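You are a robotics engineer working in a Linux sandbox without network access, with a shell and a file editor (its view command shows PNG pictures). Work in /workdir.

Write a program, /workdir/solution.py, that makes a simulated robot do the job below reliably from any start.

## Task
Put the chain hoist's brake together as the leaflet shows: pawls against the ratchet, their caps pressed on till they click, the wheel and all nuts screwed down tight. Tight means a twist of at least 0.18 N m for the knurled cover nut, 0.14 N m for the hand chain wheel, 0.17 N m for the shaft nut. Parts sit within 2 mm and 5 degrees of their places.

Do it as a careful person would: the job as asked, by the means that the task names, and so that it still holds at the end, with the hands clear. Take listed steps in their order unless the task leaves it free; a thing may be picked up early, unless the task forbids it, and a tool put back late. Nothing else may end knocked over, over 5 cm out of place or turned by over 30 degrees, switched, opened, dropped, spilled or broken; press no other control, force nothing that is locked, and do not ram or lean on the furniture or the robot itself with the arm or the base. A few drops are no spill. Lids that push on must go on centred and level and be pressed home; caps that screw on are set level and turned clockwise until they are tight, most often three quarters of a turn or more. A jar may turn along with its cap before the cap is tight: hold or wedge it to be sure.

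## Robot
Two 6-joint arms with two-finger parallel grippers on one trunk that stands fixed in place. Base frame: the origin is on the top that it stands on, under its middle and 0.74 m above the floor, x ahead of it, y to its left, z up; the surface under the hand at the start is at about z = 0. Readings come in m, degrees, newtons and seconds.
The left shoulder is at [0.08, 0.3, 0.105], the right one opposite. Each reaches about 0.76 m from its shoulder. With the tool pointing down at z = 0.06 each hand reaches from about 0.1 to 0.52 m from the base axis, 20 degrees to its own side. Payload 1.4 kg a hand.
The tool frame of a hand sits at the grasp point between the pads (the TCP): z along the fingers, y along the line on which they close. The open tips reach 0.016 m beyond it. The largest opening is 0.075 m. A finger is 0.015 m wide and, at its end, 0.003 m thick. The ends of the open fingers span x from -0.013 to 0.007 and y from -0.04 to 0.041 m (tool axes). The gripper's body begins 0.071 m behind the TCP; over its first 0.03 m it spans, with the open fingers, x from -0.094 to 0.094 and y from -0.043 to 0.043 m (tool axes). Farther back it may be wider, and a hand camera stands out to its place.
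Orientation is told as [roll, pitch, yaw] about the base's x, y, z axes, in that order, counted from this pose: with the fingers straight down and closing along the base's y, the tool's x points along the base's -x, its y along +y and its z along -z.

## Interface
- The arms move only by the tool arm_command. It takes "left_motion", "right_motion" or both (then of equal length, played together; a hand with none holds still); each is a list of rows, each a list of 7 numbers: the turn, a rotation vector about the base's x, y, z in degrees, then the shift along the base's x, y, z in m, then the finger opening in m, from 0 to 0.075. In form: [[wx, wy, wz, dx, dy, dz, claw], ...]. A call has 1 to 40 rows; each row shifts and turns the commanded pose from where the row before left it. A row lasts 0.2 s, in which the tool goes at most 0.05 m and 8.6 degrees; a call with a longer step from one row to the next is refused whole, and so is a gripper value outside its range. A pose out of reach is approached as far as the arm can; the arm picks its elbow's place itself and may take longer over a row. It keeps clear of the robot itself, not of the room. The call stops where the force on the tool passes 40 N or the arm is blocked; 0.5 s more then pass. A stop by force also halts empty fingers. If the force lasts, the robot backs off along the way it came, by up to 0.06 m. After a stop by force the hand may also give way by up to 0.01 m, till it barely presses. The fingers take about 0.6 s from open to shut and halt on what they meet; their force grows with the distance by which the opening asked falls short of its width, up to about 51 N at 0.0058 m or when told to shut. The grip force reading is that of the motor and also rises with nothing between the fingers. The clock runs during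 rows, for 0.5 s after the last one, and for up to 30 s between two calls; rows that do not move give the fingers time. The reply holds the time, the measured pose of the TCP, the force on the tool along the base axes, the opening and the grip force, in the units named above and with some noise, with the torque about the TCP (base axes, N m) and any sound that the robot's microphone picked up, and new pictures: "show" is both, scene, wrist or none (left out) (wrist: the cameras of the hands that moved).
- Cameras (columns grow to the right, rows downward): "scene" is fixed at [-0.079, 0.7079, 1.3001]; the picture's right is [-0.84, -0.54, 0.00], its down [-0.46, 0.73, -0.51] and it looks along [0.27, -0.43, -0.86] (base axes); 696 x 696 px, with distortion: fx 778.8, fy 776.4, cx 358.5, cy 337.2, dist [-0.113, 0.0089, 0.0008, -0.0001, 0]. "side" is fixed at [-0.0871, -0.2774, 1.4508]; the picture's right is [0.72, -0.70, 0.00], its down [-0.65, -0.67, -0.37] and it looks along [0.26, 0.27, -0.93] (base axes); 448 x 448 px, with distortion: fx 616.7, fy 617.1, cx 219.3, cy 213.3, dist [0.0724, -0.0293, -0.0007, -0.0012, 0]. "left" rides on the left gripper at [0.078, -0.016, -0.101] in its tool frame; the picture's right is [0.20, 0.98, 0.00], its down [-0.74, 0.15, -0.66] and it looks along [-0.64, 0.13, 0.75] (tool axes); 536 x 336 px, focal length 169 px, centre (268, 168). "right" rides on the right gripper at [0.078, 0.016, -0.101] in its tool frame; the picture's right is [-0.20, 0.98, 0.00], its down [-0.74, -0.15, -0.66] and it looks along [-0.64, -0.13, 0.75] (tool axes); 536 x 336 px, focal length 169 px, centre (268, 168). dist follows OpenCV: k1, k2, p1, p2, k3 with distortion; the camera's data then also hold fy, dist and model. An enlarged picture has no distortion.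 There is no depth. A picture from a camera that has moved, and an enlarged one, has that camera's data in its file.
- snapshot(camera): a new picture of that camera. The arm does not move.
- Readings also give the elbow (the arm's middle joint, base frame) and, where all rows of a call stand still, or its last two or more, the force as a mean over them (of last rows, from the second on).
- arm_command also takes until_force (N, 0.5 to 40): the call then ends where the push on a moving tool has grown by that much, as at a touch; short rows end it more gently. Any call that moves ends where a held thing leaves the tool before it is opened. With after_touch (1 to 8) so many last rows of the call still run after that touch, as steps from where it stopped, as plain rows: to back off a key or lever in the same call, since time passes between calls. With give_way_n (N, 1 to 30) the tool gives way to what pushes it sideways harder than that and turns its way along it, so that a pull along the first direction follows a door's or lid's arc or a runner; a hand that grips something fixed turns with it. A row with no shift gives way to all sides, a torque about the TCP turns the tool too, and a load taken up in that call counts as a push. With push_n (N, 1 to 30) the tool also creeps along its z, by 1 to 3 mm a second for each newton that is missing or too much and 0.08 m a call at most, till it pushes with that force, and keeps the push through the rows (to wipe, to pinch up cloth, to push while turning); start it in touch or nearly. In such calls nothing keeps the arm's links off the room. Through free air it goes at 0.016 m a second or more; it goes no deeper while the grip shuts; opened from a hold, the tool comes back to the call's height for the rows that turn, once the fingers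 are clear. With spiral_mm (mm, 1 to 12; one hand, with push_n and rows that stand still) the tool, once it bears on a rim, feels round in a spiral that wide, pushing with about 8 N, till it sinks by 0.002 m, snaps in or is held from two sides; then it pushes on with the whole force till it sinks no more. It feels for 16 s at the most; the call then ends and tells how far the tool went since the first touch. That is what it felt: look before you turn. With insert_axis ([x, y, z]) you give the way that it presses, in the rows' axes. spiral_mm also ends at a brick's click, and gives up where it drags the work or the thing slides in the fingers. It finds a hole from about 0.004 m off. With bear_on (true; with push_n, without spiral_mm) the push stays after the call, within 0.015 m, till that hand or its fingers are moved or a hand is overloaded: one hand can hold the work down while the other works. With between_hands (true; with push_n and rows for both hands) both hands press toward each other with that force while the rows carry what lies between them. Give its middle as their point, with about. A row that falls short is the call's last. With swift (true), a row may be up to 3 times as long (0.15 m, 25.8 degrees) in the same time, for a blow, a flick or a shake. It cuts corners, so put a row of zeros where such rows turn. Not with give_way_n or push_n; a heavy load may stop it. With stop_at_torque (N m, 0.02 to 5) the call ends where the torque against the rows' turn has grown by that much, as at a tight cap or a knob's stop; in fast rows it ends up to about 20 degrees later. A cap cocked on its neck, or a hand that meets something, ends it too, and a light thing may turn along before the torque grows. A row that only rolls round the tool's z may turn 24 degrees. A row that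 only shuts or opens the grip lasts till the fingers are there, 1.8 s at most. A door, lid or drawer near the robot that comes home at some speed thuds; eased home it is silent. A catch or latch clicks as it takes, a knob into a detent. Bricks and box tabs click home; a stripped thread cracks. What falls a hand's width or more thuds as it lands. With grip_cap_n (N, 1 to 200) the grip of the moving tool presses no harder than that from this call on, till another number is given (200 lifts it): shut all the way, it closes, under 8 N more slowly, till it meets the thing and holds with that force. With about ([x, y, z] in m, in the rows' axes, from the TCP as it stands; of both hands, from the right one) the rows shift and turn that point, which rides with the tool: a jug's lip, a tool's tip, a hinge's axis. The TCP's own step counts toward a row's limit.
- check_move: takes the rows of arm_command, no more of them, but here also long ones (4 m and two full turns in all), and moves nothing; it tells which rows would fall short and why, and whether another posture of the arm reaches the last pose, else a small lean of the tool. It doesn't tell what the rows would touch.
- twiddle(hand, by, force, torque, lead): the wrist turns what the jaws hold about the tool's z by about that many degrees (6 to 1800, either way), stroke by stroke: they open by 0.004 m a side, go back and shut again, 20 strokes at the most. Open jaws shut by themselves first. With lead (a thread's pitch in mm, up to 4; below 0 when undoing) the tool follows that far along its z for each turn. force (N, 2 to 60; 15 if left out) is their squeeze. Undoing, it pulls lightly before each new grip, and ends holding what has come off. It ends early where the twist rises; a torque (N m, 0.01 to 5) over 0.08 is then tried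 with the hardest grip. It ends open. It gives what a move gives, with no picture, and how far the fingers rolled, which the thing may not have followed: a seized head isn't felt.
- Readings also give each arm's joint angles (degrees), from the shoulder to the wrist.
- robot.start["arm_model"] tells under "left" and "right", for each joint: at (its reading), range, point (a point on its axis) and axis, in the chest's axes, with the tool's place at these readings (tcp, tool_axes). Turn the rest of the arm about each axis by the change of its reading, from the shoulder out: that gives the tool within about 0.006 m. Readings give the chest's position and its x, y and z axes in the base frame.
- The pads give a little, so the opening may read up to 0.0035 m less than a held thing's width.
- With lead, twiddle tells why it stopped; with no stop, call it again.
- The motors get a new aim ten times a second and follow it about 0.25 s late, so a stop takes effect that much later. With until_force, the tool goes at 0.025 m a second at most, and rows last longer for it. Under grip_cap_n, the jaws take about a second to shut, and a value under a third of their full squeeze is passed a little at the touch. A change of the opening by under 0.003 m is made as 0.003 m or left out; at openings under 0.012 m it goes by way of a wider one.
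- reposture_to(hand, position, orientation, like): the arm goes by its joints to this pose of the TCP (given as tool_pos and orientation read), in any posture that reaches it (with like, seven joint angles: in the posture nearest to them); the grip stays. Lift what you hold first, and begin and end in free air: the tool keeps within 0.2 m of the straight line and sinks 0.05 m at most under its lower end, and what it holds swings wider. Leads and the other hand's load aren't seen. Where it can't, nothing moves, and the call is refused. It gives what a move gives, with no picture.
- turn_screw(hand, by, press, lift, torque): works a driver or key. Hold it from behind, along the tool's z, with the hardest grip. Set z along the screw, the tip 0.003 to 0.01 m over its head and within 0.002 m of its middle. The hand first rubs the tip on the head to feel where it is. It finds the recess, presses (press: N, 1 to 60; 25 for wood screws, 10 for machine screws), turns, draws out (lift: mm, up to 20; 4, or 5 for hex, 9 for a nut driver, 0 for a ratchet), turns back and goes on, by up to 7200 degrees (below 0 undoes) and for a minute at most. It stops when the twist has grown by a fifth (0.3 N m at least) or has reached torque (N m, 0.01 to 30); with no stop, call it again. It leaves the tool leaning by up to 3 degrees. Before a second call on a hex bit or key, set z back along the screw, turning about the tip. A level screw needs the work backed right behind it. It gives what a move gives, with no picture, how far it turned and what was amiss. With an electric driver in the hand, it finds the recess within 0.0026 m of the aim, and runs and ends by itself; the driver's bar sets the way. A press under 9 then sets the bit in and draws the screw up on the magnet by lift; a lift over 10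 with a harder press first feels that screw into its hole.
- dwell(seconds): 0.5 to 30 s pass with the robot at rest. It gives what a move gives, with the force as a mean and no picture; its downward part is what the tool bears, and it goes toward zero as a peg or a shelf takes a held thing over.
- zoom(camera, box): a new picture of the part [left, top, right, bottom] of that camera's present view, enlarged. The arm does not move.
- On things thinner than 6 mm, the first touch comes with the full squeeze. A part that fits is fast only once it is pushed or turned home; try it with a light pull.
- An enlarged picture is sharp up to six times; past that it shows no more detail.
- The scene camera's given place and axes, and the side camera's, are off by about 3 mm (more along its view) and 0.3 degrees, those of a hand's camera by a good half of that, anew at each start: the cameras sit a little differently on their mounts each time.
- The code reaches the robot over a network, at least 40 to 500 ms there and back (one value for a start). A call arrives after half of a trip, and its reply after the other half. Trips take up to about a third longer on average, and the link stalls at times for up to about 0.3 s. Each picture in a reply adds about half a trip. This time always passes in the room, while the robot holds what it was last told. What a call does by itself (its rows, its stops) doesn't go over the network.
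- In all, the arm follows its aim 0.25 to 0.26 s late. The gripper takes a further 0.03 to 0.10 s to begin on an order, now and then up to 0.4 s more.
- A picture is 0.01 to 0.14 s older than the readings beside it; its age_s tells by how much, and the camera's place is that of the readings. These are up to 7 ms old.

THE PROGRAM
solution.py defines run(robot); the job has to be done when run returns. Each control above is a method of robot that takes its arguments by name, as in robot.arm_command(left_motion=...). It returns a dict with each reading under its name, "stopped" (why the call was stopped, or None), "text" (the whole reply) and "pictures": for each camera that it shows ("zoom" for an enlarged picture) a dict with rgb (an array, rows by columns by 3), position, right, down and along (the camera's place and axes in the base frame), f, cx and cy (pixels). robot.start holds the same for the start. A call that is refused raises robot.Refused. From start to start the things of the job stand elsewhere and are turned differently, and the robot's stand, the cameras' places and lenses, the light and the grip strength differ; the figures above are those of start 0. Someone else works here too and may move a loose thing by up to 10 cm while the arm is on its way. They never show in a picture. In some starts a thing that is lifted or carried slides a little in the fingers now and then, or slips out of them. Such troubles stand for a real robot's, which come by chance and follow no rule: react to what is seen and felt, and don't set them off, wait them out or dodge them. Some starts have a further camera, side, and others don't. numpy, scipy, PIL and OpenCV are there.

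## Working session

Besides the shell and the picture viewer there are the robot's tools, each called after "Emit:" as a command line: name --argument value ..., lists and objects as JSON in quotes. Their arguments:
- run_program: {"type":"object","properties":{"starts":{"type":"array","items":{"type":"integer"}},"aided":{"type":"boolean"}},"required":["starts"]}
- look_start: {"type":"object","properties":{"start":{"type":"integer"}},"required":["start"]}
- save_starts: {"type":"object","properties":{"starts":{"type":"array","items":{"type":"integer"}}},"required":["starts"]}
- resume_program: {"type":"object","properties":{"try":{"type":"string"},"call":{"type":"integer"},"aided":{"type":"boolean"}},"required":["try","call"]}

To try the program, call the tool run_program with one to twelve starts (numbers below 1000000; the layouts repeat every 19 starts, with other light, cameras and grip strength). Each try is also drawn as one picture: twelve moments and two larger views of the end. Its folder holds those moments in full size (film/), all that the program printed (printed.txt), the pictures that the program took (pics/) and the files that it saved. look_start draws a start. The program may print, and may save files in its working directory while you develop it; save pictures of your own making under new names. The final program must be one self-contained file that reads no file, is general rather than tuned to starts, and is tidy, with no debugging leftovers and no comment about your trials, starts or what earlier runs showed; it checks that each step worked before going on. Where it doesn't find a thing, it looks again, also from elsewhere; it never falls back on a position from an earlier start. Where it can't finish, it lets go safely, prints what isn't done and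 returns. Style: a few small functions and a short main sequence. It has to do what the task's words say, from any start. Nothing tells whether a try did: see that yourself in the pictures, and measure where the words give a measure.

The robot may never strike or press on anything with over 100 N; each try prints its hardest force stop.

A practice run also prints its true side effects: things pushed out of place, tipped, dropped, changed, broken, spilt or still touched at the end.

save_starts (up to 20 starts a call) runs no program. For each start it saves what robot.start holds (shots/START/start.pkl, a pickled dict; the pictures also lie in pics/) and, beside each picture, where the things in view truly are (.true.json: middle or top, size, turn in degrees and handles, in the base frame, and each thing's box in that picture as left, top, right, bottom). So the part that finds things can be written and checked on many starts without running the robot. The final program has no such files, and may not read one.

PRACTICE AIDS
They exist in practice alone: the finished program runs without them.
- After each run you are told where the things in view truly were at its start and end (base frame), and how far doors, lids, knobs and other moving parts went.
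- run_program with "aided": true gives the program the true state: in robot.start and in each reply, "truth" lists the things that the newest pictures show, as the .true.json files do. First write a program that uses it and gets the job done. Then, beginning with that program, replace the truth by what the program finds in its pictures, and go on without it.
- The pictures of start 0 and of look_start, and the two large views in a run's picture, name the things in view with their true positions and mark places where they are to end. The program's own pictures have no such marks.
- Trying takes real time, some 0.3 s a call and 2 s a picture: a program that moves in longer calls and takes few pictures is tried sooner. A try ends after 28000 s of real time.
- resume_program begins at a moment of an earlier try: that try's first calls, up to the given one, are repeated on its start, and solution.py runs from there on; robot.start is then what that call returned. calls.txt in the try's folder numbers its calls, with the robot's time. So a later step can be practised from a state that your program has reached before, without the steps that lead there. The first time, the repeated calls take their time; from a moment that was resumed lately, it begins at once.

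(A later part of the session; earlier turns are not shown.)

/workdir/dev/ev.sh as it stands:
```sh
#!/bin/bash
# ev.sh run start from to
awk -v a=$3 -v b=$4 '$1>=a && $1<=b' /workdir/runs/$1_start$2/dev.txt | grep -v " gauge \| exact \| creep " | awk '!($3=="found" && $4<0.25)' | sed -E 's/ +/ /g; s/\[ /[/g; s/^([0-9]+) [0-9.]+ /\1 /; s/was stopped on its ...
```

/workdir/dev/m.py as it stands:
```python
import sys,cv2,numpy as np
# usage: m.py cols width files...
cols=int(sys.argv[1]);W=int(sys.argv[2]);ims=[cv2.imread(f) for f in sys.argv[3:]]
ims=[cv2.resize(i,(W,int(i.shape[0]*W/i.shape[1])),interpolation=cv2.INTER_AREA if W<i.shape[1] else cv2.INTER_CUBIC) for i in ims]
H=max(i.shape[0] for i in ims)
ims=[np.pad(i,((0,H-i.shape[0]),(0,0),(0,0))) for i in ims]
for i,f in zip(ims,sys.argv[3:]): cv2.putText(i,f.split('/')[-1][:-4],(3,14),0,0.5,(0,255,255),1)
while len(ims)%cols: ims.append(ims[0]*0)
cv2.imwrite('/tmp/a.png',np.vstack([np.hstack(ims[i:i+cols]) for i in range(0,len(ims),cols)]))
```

Emit:
run_program --starts '[0,3,8,13]' --aided true

```text
start 0: the program ran to its end; ended at 1208 s after 1112 calls; force stops 0; side effects: none; picture: runs/040_start0/film.png
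truly, at the start (base frame, m): brake hub middle [0.356, 0.449, 0.03], turned -123.0 degrees; friction disc middle [0.433, 0.403, 0.023], turned -123.0 degrees; friction disc middle [0.387, 0.331, 0.023], turned -123.0 degrees; bronze bush middle [0.313, 0.382, 0.024], turned -123.0 degrees; ratchet ring middle [0.338, 0.256, 0.024], turned -123.0 degrees; check washer middle [0.272, 0.32, 0.023], turned -123.0 degrees; pawl middle [0.218, -0.125, 0.004], turned -79.0 degrees; pawl middle [0.311, -0.098, 0.004], turned -75.0 degrees; wheel guard middle [0.45, -0.26, 0.009], turned 173.0 degrees; pawl cap middle [0.317, -0.181, 0.006], turned -78.0 degrees; knurled cover nut middle [0.382, -0.164, 0.007], turned -86.0 degrees; pawl cap middle [0.127, -0.219, 0.006], turned 119.0 degrees; knurled cover nut middle [0.279, -0.396, 0.007], turned 31.0 degrees; hand chain wheel middle [0.499, -0.104, 0.02], turned -2.0 degrees; shaft nut middle [0.1, -0.002, 0.006], turned -113.0 degrees; brake parts rest middle [0.348, 0.354, 0.011], turned -123.0 degrees
truly, at the end (base frame, m): brake hub middle [0.36, 0.05, 0.094], turned 170.0 degrees; friction disc middle [0.361, 0.05, 0.102], turned -177.0 degrees; ratchet ring middle [0.361, 0.051, 0.097], turned -179.0 degrees; check washer middle [0.272, 0.32, 0.023], turned -123.0 degrees; pawl middle [0.321, 0.043, 0.097], turned -90.0 degrees; pawl middle [0.399, 0.057, 0.097], turned 89.0 degrees; wheel guard middle [0.45, -0.26, 0.009], turned 173.0 degrees; pawl cap middle [0.407, 0.05, 0.107], turned -40.0 degrees; knurled cover nut middle [0.382, -0.164, 0.007], turned -86.0 degrees; pawl cap middle [0.313, 0.05, 0.107], turned -147.0 degrees; knurled cover nut middle [0.279, -0.396, 0.007], turned 31.0 degrees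; hand chain wheel middle [0.619, -0.013, -0.009], turned 173.0 degrees; shaft nut middle [0.1, -0.002, 0.006], turned -113.0 degrees; chalk flask middle [0.1, -0.98, 0.051], turned -90.0 degrees; brake parts rest middle [0.348, 0.354, 0.011], turned -123.0 degrees; pocket tape middle [0.1, -1.055, 0.015], turned -90.0 degrees
Mishap: the friction disc is not well in the hand.
Mishap: the left arm was stopped on its way: the held thing left the tool (injected).
Mishap: the bronze bush is not well in the hand.
Mishap: the right arm was stopped on its way: the held thing left the tool (injected).
Mishap: the hand chain wheel is out of reach.
Mishap: there is no way to grip the hand chain wheel.
Mishap: the hand chain wheel is out of reach.
Mishap: the hand chain wheel is out of reach.
Mishap: the hand chain wheel is out of reach.
Mishap: the hand chain wheel is not where it was.
Mishap: the hand chain wheel is out of reach.
Mishap: the hand chain wheel is out of reach.
Mishap: the hand chain wheel is out of reach.
Mishap: the hand chain wheel is not where it was.
Stopped: the hand chain wheel is out of reach. Not done: hand chain wheel, check washer, shaft nut, wheel guard, knurled cover nut, knurled cover nut.

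start 3: the program ran to its end; ended at 1369 s after 945 calls; force stops 0; side effects: none; picture: runs/040_start3/film.png
truly, at the start (base frame, m): brake hub middle [0.268, 0.466, 0.03], turned -101.0 degrees; friction disc middle [0.357, 0.453, 0.023], turned -101.0 degrees; friction disc middle [0.342, 0.368, 0.023], turned -101.0 degrees; bronze bush middle [0.254, 0.388, 0.024], turned -101.0 degrees; ratchet ring middle [0.325, 0.281, 0.024], turned -101.0 degrees; check washer middle [0.24, 0.314, 0.023], turned -101.0 degrees; pawl middle [0.147, -0.037, 0.004], turned -86.0 degrees; pawl middle [0.082, -0.034, 0.004], turned -80.0 degrees; wheel guard middle [0.196, -0.353, 0.009], turned 74.0 degrees; pawl cap middle [0.029, -0.094, 0.006], turned 60.0 degrees; knurled cover nut middle [0.194, -0.219, 0.007], turned -106.0 degrees; pawl cap middle [-0.007, -0.181, 0.006], turned -177.0 degrees; knurled cover nut middle [0.367, -0.226, 0.007], turned 18.0 degrees; hand chain wheel middle [0.368, -0.072, 0.02], turned 166.0 degrees; shaft nut middle [0.152, 0.034, 0.006], turned 126.0 degrees; brake parts rest middle [0.297, 0.374, 0.011], turned -101.0 degrees
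truly, at the end (base frame, m): brake hub middle [0.31, 0.1, 0.094], turned -176.0 degrees; friction disc middle [0.311, 0.1, 0.093], turned -176.0 degrees; friction disc middle [0.31, 0.099, 0.102], turned 173.0 degrees; ratchet ring middle [0.31, 0.099, 0.097], turned 163.0 degrees; check washer middle [0.31, 0.1, 0.146], turned 160.0 degrees; pawl middle [0.348, 0.107, 0.097], turned 93.0 degrees; pawl middle [0.272, 0.093, 0.097], turned -89.0 degrees; wheel guard middle [0.196, -0.353, 0.009], turned 74.0 degrees; pawl cap middle [0.357, 0.1, 0.107], turned -174.0 degrees; knurled cover nut middle [0.194, -0.219, 0.007], turned -106.0 degrees; pawl cap middle [0.263, 0.1, 0.107], turned -87.0 degrees; knurled cover nut middle [0.367, -0.226, 0.007], turned 18.0 degrees; hand chain wheel middle [0.31, 0.1, 0.123], turned -80.0 degrees; shaft nut middle [0.192, -0.006, 0.012], turned 126.0 degrees; chalk flask middle [0.05, -0.93, 0.051], turned -90.0 degrees; brake parts rest middle [0.297, 0.375, 0.011], turned -101.0 degrees
Mishap: the left arm was stopped on its way: the held thing left the tool (injected).
Mishap: the left arm was stopped on its way: the held thing left the tool (injected).
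Mishap: the left arm was stopped on its way: the held thing left the tool (injected).
Mishap: the right arm was stopped on its way: the held thing left the tool (injected).
Mishap: the pawl is not where it was.
Mishap: the pawl does not sit right.
Mishap: the pawl does not sit right.
Mishap: the left arm was stopped on its way: the held thing left the tool (injected).
Mishap: the left arm was stopped on its way: the held thing left the tool (injected).
Mishap: there is no way to grip the shaft nut.
Mishap: there is no way to grip the shaft nut.
Mishap: there is no way to grip the shaft nut.
Mishap: there is no way to grip the shaft nut.
Mishap: there is no way to grip the shaft nut.
Mishap: there is no way to grip the shaft nut.
Mishap: there is no way to grip the shaft nut.
Mishap: there is no way to grip the shaft nut.
Mishap: there is no way to grip the shaft nut.
Mishap: there is no way to grip the shaft nut.
Stopped: there is no way to grip the shaft nut. Not done: shaft nut, wheel guard, knurled cover nut, knurled cover nut.

start 8: the program ran to its end; ended at 1070 s after 684 calls; force stops 0; side effects: none; picture: runs/040_start8/film.png
truly, at the start (base frame, m): brake hub middle [0.248, 0.286, 0.03], turned -73.0 degrees; friction disc middle [0.333, 0.316, 0.023], turned -73.0 degrees; friction disc middle [0.359, 0.234, 0.023], turned -73.0 degrees; bronze bush middle [0.272, 0.21, 0.024], turned -73.0 degrees; ratchet ring middle [0.386, 0.149, 0.024], turned -73.0 degrees; check washer middle [0.295, 0.138, 0.023], turned -73.0 degrees; pawl middle [0.282, -0.266, 0.004], turned -79.0 degrees; pawl middle [0.212, -0.298, 0.004], turned -122.0 degrees; wheel guard middle [0.512, -0.542, 0.009], turned -49.0 degrees; pawl cap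 middle [0.198, -0.378, 0.006], turned 35.0 degrees; knurled cover nut middle [0.314, -0.35, 0.007], turned 78.0 degrees; pawl cap middle [0.236, -0.422, 0.006], turned -2.0 degrees; knurled cover nut middle [0.244, -0.516, 0.007], turned -9.0 degrees; hand chain wheel middle [0.429, -0.266, 0.02], turned 155.0 degrees; shaft nut middle [0.173, -0.204, 0.006], turned 132.0 degrees; brake parts rest middle [0.317, 0.218, 0.011], turned -73.0 degrees
truly, at the end (base frame, m): brake hub middle [0.36, -0.1, 0.094], turned -121.0 degrees; friction disc middle [0.36, -0.101, 0.102], turned -95.0 degrees; friction disc middle [0.36, -0.1, 0.093], turned -130.0 degrees; ratchet ring middle [0.361, -0.101, 0.097], turned -124.0 degrees; check washer middle [0.313, 0.142, 0.014], turned 93.0 degrees; pawl middle [0.291, -0.223, 0.006], turned -28.0 degrees; pawl middle [0.399, -0.093, 0.097], turned 91.0 degrees; wheel guard middle [0.512, -0.542, 0.009], turned -49.0 degrees; pawl cap middle [0.198, -0.378, 0.006], turned 35.0 degrees; knurled cover nut middle [0.314, -0.35, 0.007], turned 78.0 degrees; pawl cap middle [0.236, -0.422, 0.006], turned -2.0 degrees; knurled cover nut middle [0.244, -0.516, 0.007], turned -9.0 degrees; hand chain wheel middle [0.429, -0.266, 0.02], turned 155.0 degrees; shaft nut middle [0.173, -0.204, 0.006], turned 132.0 degrees
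Mishap: the left arm was stopped on its way: the held thing left the tool (injected).
Mishap: the left arm was stopped on its way: the held thing left the tool (injected).
Mishap: the left arm was stopped on its way: the held thing left the tool (injected).
Mishap: the left arm was stopped on its way: the held thing left the tool (injected).
Mishap: the right arm was stopped on its way: the held thing left the tool (injected).
Mishap: the pawl is not between the fingers.
Mishap: there is no way to grip the pawl.
Mishap: there is no way to grip the pawl.
Mishap: the pawl is not between the fingers.
Mishap: the pawl is not where it was.
Mishap: there is no way to grip the pawl.
Mishap: the pawl is not where it was.
Mishap: the pawl is not where it was.
Mishap: there is no way to grip the pawl.
Mishap: there is no way to grip the pawl.
Mishap: the pawl is not where it was.
Stopped: there is no way to grip the pawl. Not done: pawl, pawl cap, pawl cap, hand chain wheel, check washer, shaft nut, wheel guard, knurled cover nut, knurled cover nut.

start 13: the program ran to its end; ended at 2508 s after 1632 calls; force stops 1, the hardest at 40 N; side effects: none; picture: runs/040_start13/film.png
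truly, at the start (base frame, m): brake hub middle [0.223, 0.337, 0.03], turned -68.0 degrees; friction disc middle [0.306, 0.373, 0.023], turned -68.0 degrees; friction disc middle [0.338, 0.293, 0.023], turned -68.0 degrees; bronze bush middle [0.253, 0.262, 0.024], turned -68.0 degrees; ratchet ring middle [0.371, 0.21, 0.024], turned -68.0 degrees; check washer middle [0.281, 0.193, 0.023], turned -68.0 degrees; pawl middle [0.18, -0.086, 0.004], turned -80.0 degrees; pawl middle [0.086, -0.156, 0.004], turned -61.0 degrees; wheel guard middle [0.458, -0.176, 0.009], turned 100.0 degrees; pawl cap middle [0.18, -0.141, 0.006], turned 50.0 degrees; knurled cover nut middle [0.252, -0.269, 0.007], turned -146.0 degrees; pawl cap middle [0.195, -0.416, 0.006], turned -77.0 degrees; knurled cover nut middle [0.321, -0.311, 0.007], turned 102.0 degrees; hand chain wheel middle [0.305, -0.178, 0.02], turned -94.0 degrees; shaft nut middle [0.123, -0.024, 0.006], turned -83.0 degrees; brake parts rest middle [0.297, 0.274, 0.011], turned -68.0 degrees
truly, at the end (base frame, m): brake hub middle [0.31, 0.0, 0.094], turned -90.0 degrees; friction disc middle [0.309, -0.001, 0.102], turned -94.0 degrees; friction disc middle [0.309, -0.001, 0.093], turned -92.0 degrees; bronze bush middle [0.31, -0.001, 0.097], turned -69.0 degrees; ratchet ring middle [0.309, -0.001, 0.097], turned -106.0 degrees; check washer middle [0.31, -0.001, 0.146], turned -89.0 degrees; pawl middle [0.348, 0.007, 0.097], turned 93.0 degrees; pawl middle [0.272, -0.007, 0.097], turned -88.0 degrees; wheel guard middle [0.31, 0.001, 0.156], turned 90.0 degrees; pawl cap middle [0.357, 0.0, 0.107], turned 63.0 degrees; knurled cover nut middle [0.31, 0.07, 0.171], turned -97.0 degrees; pawl cap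 middle [0.263, 0.0, 0.107], turned -49.0 degrees; knurled cover nut middle [0.31, -0.07, 0.171], turned -166.0 degrees; hand chain wheel middle [0.31, 0.0, 0.123], turned 31.0 degrees; shaft nut middle [0.31, 0.0, 0.153], turned 63.0 degrees; chalk flask middle [0.05, -1.03, 0.051], turned -90.0 degrees
Mishap: the left arm was stopped on its way: the held thing left the tool (injected).
Mishap: the pawl does not sit right.
Mishap: the right arm was stopped on its way: the held thing left the tool (injected).
Mishap: the right arm was stopped on its way: the held thing left the tool (injected).
Mishap: the pawl cap is not between the fingers.
Mishap: the pawl cap is not where it was.
Mishap: the pawl cap is not between the fingers.
Mishap: the pawl cap is not where it was.
Mishap: the right arm was stopped on its way: the held thing left the tool (injected).
Mishap: the left arm was stopped on its way: the held thing left the tool (injected).
Mishap: the right arm was stopped on its way: the held thing left the tool (injected).
Mishap: the left arm was stopped on its way: the held thing left the tool (injected).
Mishap: the left arm was stopped on its way: stopped in row 6 (left hand): the held thing left the tool; the commanded pose is now the measured one.
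```

```bash
cd /workdir; n=$(grep -n "INJECTED" runs/040_start0/dev.txt | tail -1 | cut -d: -f2 | cut -d' ' -f1); dev/ev.sh 040 0 $((n-3)) $((n+90)) 170; echo; n=$(grep -n "INJECTED" runs/040_start3/dev.txt | tail -1 | cut -d: -f2 | cut -d' ' -f1); dev/ev.sh 040 3 $((n-1)) $((n+30)) 170; echo;  n=$(grep -n "INJECTED" runs/040_start8/dev.txt | tail -1 | cut -d: -f2 | cut -d' ' -f1); dev/ev.sh 040 8 $((n-1)) $((n+130)) 170
```

```text
548 held right 0.69 [495.22 -117.71 20.99]
550 INJECTED [0.4145, -0.002, 0.2419]
551 TROUBLE the right arm  (injected) hand chain wheel [([0.619, -0.013, -0.001], 173.0, 180, [-0.02, 0.019])]
558 found 0.26 [350.2 44.35 103.15] hand chain wheel scene
567 found 0.49 [564.46 200.02 -0.13] hand chain wheel left
569 inspect left 0.16 [582.22 187.59 -48.61] 4.85
574 found 0.26 [608.13 104.34 76.21] hand chain wheel left
580 found 0.28 [436.06 64.6 19.67] hand chain wheel scene
582 found 0.26 [447.12 52.95 -5.75] hand chain wheel scene
592 found 0.27 [608.69 100.03 81.25] hand chain wheel right
593 found 0.32 [587.84 -42.07 -13.1 ] hand chain wheel right
595 found 0.26 [642.75 107.47 85.2 ] hand chain wheel right
597 inspect right 0.13 [628.42 -28.36 -5.79] 6.59
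602 found 0.28 [612.03 105.2 85.94] hand chain wheel right
614 found 0.29 [81.89 245.97 -3.37] hand chain wheel side
620 found 0.25 [633.78 -644.19 3.77] hand chain wheel left
621 found 0.34 [480.96 -627.04 4.98] hand chain wheel left
622 found 0.28 [430.09 -634.66 3.37] hand chain wheel left
623 found 0.33 [412.22 -640.13 2.85] hand chain wheel left
624 found 0.36 [456.4 -635.44 13.54] hand chain wheel left
627 inspect right 0.4 [447.34 -629.02 -9.34] 50.09
628 inspect right 0.19 [448.69 -642.22 3.28] 34.92
632 found 0.35 [467.57 -612.12 6.78] hand chain wheel left
633 found 0.37 [433.89 -621.01 13. ] hand chain wheel left
634 found 0.37 [484.54 -622.27 12.9 ] hand chain wheel left
635 found 0.27 [416.53 -604.47 10.79] hand chain wheel left
636 found 0.29 [629.95 -621.95 6.75] hand chain wheel left
639 inspect right 0.31 [491.36 -646.25 22.71] 33.08
640 inspect right 0.3 [495.93 -656.97 1.73] 33.07

843 INJECTED [0.2657, 0.0701, 0.1858]
844 TROUBLE the left arm  (injected) shaft nut [([0.192, -0.006, 0.012], 126.0, 90, [-0.006, 0.03])]
851 found 0.63 [333.64 76.97 90.69] shaft nut scene
853 inspect right 0.49 [365.29 84.64 114.35] 96.14
854 inspect right 0.52 [365.21 84.12 114.91] 97.32
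857 found 0.62 [286.62 85.82 87.55] shaft nut scene
859 inspect right 0.66 [289.77 91.89 92.29] 91.51
860 inspect right 0.66 [290.23 91.83 91.82] 91.41
861 TROUBLE there is no way to grip the shaft nut shaft nut [([0.192, -0.006, 0.012], 126.0, 90, [-0.006, 0.03])]
865 found 0.52 [376.83 148.26 35.24] shaft nut scene
866 found 0.63 [334.48 79.94 92.3 ] shaft nut scene
868 inspect right 0.5 [355.31 99.05 103.2 ] 91.35
869 inspect right 0.58 [355.46 96.22 102.26] 96.62
870 TROUBLE there is no way to grip the shaft nut shaft nut [([0.192, -0.006, 0.012], 126.0, 90, [-0.006, 0.03])]

449 INJECTED [0.2753, -0.2041, 0.0842]
450 TROUBLE the right arm  (injected) pawl [([0.291, -0.223, 0.006], -28.0, 90, [-0.018, 0.029]), ([0.212, -0.298, 0.004], -122.0, 0, [0.0, 0.008])]
457 found 0.36 [351.59 -109.05 112.53] pawl scene
458 found 0.45 [396.53 -243.44 38.63] pawl scene
459 found 0.58 [379.34 -266.91 38.68] pawl scene
461 inspect right 0.63 [374.61 -263.55 51.24] 32.86
462 inspect right 0.62 [376.68 -262.32 43.94] 136.93
463 FETCH pawl right 6.9 tilt 20 sweep 0
465 sight right 0.8 [210.14 -287.48 1.11]
471 sight right 0.81 [210.28 -287.45 0.82]
475 grip right w 16.3 None
477 held right 0.82 [211.05 -287.83 28.24]
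479 held right 0.75 [408.91 -97.93 118.66]
487 aligned [0.05 -0.12 -0.2 -0.48 0.21 18.94] right w 16.3 None
497 held right 0.0 [407.84 -98.76 93.09]
498 held right 0.0 [407.84 -98.76 93.09]
499 swung [-0.34 0.01 5.33 -0.99 -0.65 0.65]
504 sight right 0.74 [407.82 -98.61 93.87]
504 SEAT 0.74 [-4.92 4.36 4.84 -0.25 -0.31 0.87]
505 DONE pawl [([0.399, -0.093, 0.097], 91.0, 7, [0.09, 0.103])]
506 TURNOVER pawl right 18.9 137 to 49 [242.2 -315.35 23.23]
508 sight right 0.5 [379.1 -263.82 49.75]
514 sight right 0.47 [378.68 -266.62 45.45]
519 TROUBLE the pawl is not between the fingers pawl [([0.291, -0.223, 0.006], -28.0, 90, [-0.018, 0.029]), ([0.399, -0.093, 0.097], 91.0, 7, [0.09, 0.103])]
526 found 0.57 [386.07 -299.34 10.51] pawl scene
528 inspect right 0.6 [391.9 -288.68 17.34] 169.55
529 inspect right 0.67 [392.97 -288.81 17.68] 174.24
532 found 0.55 [386.7 -299.31 9.84] pawl scene
534 inspect right 0.65 [394.95 -279.6 15.3 ] 170.53
535 inspect right 0.67 [392.88 -279.93 13.53] 159.9
536 TROUBLE there is no way to grip the pawl pawl [([0.291, -0.223, 0.006], -28.0, 90, [-0.018, 0.029]), ([0.399, -0.093, 0.097], 91.0, 7, [0.09, 0.103])]
540 found 0.56 [387.98 -300.32 10.05] pawl scene
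542 inspect right 0.57 [380.07 -293.5 26.24] 146.4
543 inspect right 0.72 [378.33 -294.26 27.21] 144.63
544 TROUBLE there is no way to grip the pawl pawl [([0.291, -0.223, 0.006], -28.0, 90, [-0.018, 0.029]), ([0.399, -0.093, 0.097], 91.0, 7, [0.09, 0.103])]
546 TURNOVER pawl right 21.3 145 to 55 [273.97 -243.5 27.78]
548 sight right 0.75 [365. -290.22 32.61]
554 sight right 0.65 [363.61 -290.2 30.64]
559 TROUBLE the pawl is not between the fingers pawl [([0.291, -0.223, 0.006], -28.0, 90, [-0.018, 0.029]), ([0.399, -0.093, 0.097], 91.0, 7, [0.09, 0.103])]
566 found 0.57 [386.97 -300.29 10.51] pawl scene
568 inspect right 0.66 [382.92 -303.57 18.65] 34.81
569 inspect right 0.63 [383.81 -303.31 18.24] 34.2
570 PULL pawl right 2.4 [297.21 -253.31]
572 sight right 0.14 [386.88 -298.61 14.94]
573 TROUBLE the pawl is not where it was pawl [([0.291, -0.223, 0.006], -28.0, 90, [-0.018, 0.029]), ([0.399, -0.093, 0.097], 91.0, 7, [0.09, 0.103])]
```

```bash
cd /workdir; grep -B4 -A1 "TROUBLE.*not well" runs/040_start0/dev.txt | cut -c1-170 | sed -E 's/ +/ /g'; echo; grep -B7 "TROUBLE.*sit right" runs/040_start{3,13}/dev.txt -h | grep -v "gauge\|exact\| sight "| cut -c1-170 | sed -E 's/ +/ /g'; echo; n=$(grep -n "TROUBLE.*injected) pawl cap" runs/040_start13/dev.txt | head -1 | cut -d: -f2 | cut -d' ' -f1); dev/ev.sh 040 13 $((n-1)) $((n+260)) 150 | sed -E 's/pawl cap/cap/g' ; grep -n "passe\|force" runs/040_start13/moves.txt | cut -c1-330
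```

```text
77 100.9 sight left 0.78 [ 0.17 -0.05 0.01 0.51 5.36 0.04] [442.69 390.86 21.04]
83 106.5 sight left 0.79 [ 0.24 -0.18 -0.01 -1.4 -0.9 0.9 ] [442.64 392.57 21.9 ]
89 114.0 grip left w 49.7 None
91 116.8 INJECTED [0.4328, 0.4043, 0.0644]
92 116.8 TROUBLE the friction disc is not well in the hand friction disc [([0.435, 0.404, 0.023], -123.0, 0, [0.021, 0.024]), ([0.387, 0.331, 0.023], -123.0, 0, [0.021, 0
99 123.0 found 0.76 [-0.53 -0.76 -6.02 -0.41 -1.42 2.05] [440.34 394.83 23.05] friction disc scene
--
177 204.5 FETCH bronze bush left 2.3 tilt 25 sweep 0
179 206.4 sight left 0.64 [ 0.15 0.25 -0.01 -0. -0.48 0.26] [461.31 196.71 3.1 ]
183 210.1 sight left 0.75 [-0.04 -0.52 -0.01 -0.21 0.1 -1.12] [461.07 196.81 1.99]
187 214.7 grip left w 28.8 None
189 216.1 TROUBLE the bronze bush is not well in the hand bronze bush [([0.461, 0.205, 0.003], -118.0, 0, [0.0, 0.006])]
196 223.1 found 0.6 [-0.48 -1.28 -8.72 -0.21 -0.23 2.46] [465.79 194.77 2.46] bronze bush scene

526 659.3 SEAT 0.76 [-4.11 6.55 -1.83 -0.32 -0.2 0.77]
530 674.2 SEAT 0.77 [-4.64 5.33 -1.99 -0.2 0.26 0.69]
531 674.2 TROUBLE the pawl does not sit right pawl [([0.348, 0.107, 0.097], 93.0, 7, [0.09, 0.103]), ([0.271, 0.092, 0.097], -96.0, 7, [0.09, 0.103])]
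--
560 698.6 SEAT 0.76 [-1.05 2. -3.42 0.17 -0.05 0.04]
564 712.6 SEAT 0.81 [-0.46 2.02 -3.64 0.06 0.16 0.26]
565 712.6 TROUBLE the pawl does not sit right pawl [([0.348, 0.107, 0.097], 93.0, 7, [0.09, 0.103]), ([0.27, 0.092, 0.097], -97.0, 2, [0.092, 0.102])]
--
372 436.5 SEAT 0.67 [-3.96 5.15 9.33 -0.16 -0.28 0.47]
376 449.5 SEAT 0.80 [-3.02 5.17 10.84 -0.15 -0.42 0.66]
377 449.5 TROUBLE the pawl does not sit right pawl [([0.348, 0.006, 0.097], 95.0, 7, [0.09, 0.103]), ([0.086, -0.156, 0.004], -61.0, 0, [0.0, 0.008])]

564 INJECTED [0.2292, -0.2329, 0.068]
565 TROUBLE the right arm  (injected) cap [([0.357, 0.0, 0.107], 63.0, 0, [0.102, 0.113]), ([0.174, -0.325, 0.006], 152.0, 180, [0.0, 0.012])]
572 found 0.85 [172.13 -324.9 13.83] cap scene
574 inspect right 0.87 [174.25 -329.86 17.22] 177.86
575 inspect right 0.87 [174.83 -329.83 16.48] 179.09
577 TURNOVER cap right 39.1 179 to 105 [482.64 -385.66 20.16]
579 sight right 0.88 [174.58 -331.62 16.78]
587 sight right 0.88 [174.74 -331.52 16.98]
591 grip right w 13.6 None
593 held right 0.83 [173.86 -330.93 44.21]
606 found 0.86 [365.52 -352.72 9.29] cap scene
608 inspect right 0.82 [370.05 -355.95 9.94] 85.56
609 inspect right 0.77 [369.38 -355.78 10.04] 86.29
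610 TURNOVER cap right 11.3 86 to 22 [419.46 -333.32 3.62]
612 sight right 0.8 [369.86 -356.35 7.63]
618 sight right 0.8 [370.69 -356.19 7.77]
622 grip right w 13.6 None
624 held right 0.82 [371.47 -356.7 34.44]
639 found 0.77 [394.89 -361.41 1.37] cap scene
641 inspect right 0.66 [393.47 -347.4 19.97] 90.44
642 inspect right 0.69 [391.63 -345.97 21.18] 90.34
643 TURNOVER cap right 6.1 90 to 11 [407.34 -393.22 2.34]
645 sight right 0.48 [405.09 -359.04 6.19]
649 sight right 0.42 [405.79 -359.24 7.98]
653 grip right w 13.6 None
655 held right 0.49 [406.68 -360.64 35.06]
666 found 0.82 [214.25 -408.64 13.61] cap scene
668 inspect right 0.86 [222.15 -414.23 12.92] 179.11
669 inspect right 0.85 [222.26 -413.96 13.19] 179.18
670 TURNOVER cap right 36.1 179 to 101 [243.17 -336.97 10.47]
672 sight right 0.85 [222.37 -413.72 12.71]
680 sight right 0.85 [221.73 -413.78 13.51]
684 grip right w 13.6 None
686 held right 0.83 [223.93 -415.22 42.77]
701 found 0.7 [248. -366.4 9.35] cap scene
703 inspect right 0.63 [255.23 -370.81 7.73] 79.57
704 inspect right 0.77 [255.01 -371.33 8.64] 90.77
705 TURNOVER cap right 9.4 91 to 16 [262.32 -392.04 2.99]
707 sight right 0.73 [253.91 -370.92 8.34]
711 sight right 0.69 [254.09 -371.74 8.94]
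717 grip right w 13.6 None
719 held right 0.59 [253.75 -370.96 36.77]
734 found 0.64 [235.17 -341.17 9.34] cap scene
736 inspect right 0.69 [234.57 -323.65 20.69] 90.32
737 inspect right 0.7 [234.53 -322.21 21.68] 89.59
738 TURNOVER cap right 9.1 90 to 15 [477.86 -397.28 11.86]
740 sight right 0.51 [231.3 -339.42 22.87]
746 sight right 0.48 [231.86 -339.96 22.65]
751 TROUBLE the cap is not between the fingers cap [([0.357, 0.0, 0.107], 63.0, 0, [0.102, 0.113]), ([0.237, -0.337, 0.006], 118.0, 0, [0.0,
758 found 0.64 [235.04 -342.11 8.34] cap scene
760 inspect right 0.69 [234.14 -324.84 20.65] 89.47
761 inspect right 0.7 [233.92 -324.22 21.33] 89.84
762 TURNOVER cap right 13.5 90 to 35 [407.65 -399.57 5.24]
764 sight right 0.34 [230.45 -340.97 13.97]
765 TROUBLE the cap is not where it was cap [([0.357, 0.0, 0.107], 63.0, 0, [0.102, 0.113]), ([0.237, -0.337, 0.006], 118.0, 0, [0.0, 0.012]
772 found 0.64 [235.04 -342.11 8.37] cap scene
774 inspect right 0.7 [243.34 -346.87 7.96] 94.7
775 inspect right 0.73 [243.81 -346.7 8.14] 95.75
776 TURNOVER cap right 8.0 96 to 16 [236.42 -374.81 3.03]
778 sight right 0.52 [244.32 -348.08 6.25]
782 sight right 0.41 [243.7 -348.82 6.33]
786 grip right w 13.6 None
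788 held right 0.39 [242.1 -348.43 33.9 ]
789 held right 0.49 [241.2 -349. 33.66]
804 found 0.86 [231.81 -390.04 10.61] cap scene
806 inspect right 0.85 [239.05 -396.79 8.93] 91.24
807 inspect right 0.84 [238.98 -396.67 9.1 ] 91.23
808 TURNOVER cap right 6.8 91 to 7 [423.98 -408.45 10.93]
810 sight right 0.82 [238.65 -395.83 9.4 ]
816 sight right 0.8 [239.29 -397.04 9.73]
821 TROUBLE the cap is not between the fingers cap [([0.357, 0.0, 0.107], 63.0, 0, [0.102, 0.113]), ([0.231, -0.397, 0.007], 171.0, 86, [-0.
1012:820 1081.1 r 1 [0.0, 0.0, 0.0, 0.0, 0.0, 0.0] 0.0 {} -> [231.4, -396.6, 32.2] F [-1.1, 1.8, 2.0] M [0.07, -0.03, -0.04] w 4.0 0.1 stops so far: 1, the hardest at 40 N stopped in row 1 (right hand): the force on the tool passed its limit at 40 N (the readings are from after the stop); the commanded pose is now the measured o
```

```bash
cd /workdir; python3 dev/m.py 4 330 runs/040_start13/tr/06{08,39,41,42}_*.jpg runs/040_start13/tr/07{36,37,74}_*.jpg runs/040_start3/tr/0860_*.jpg runs/040_start3/tr/084[4-6]_TROUBLE*.jpg runs/040_start8/tr/045[0-2]_TROUBLE*.jpg
```

```text
(no output)
```

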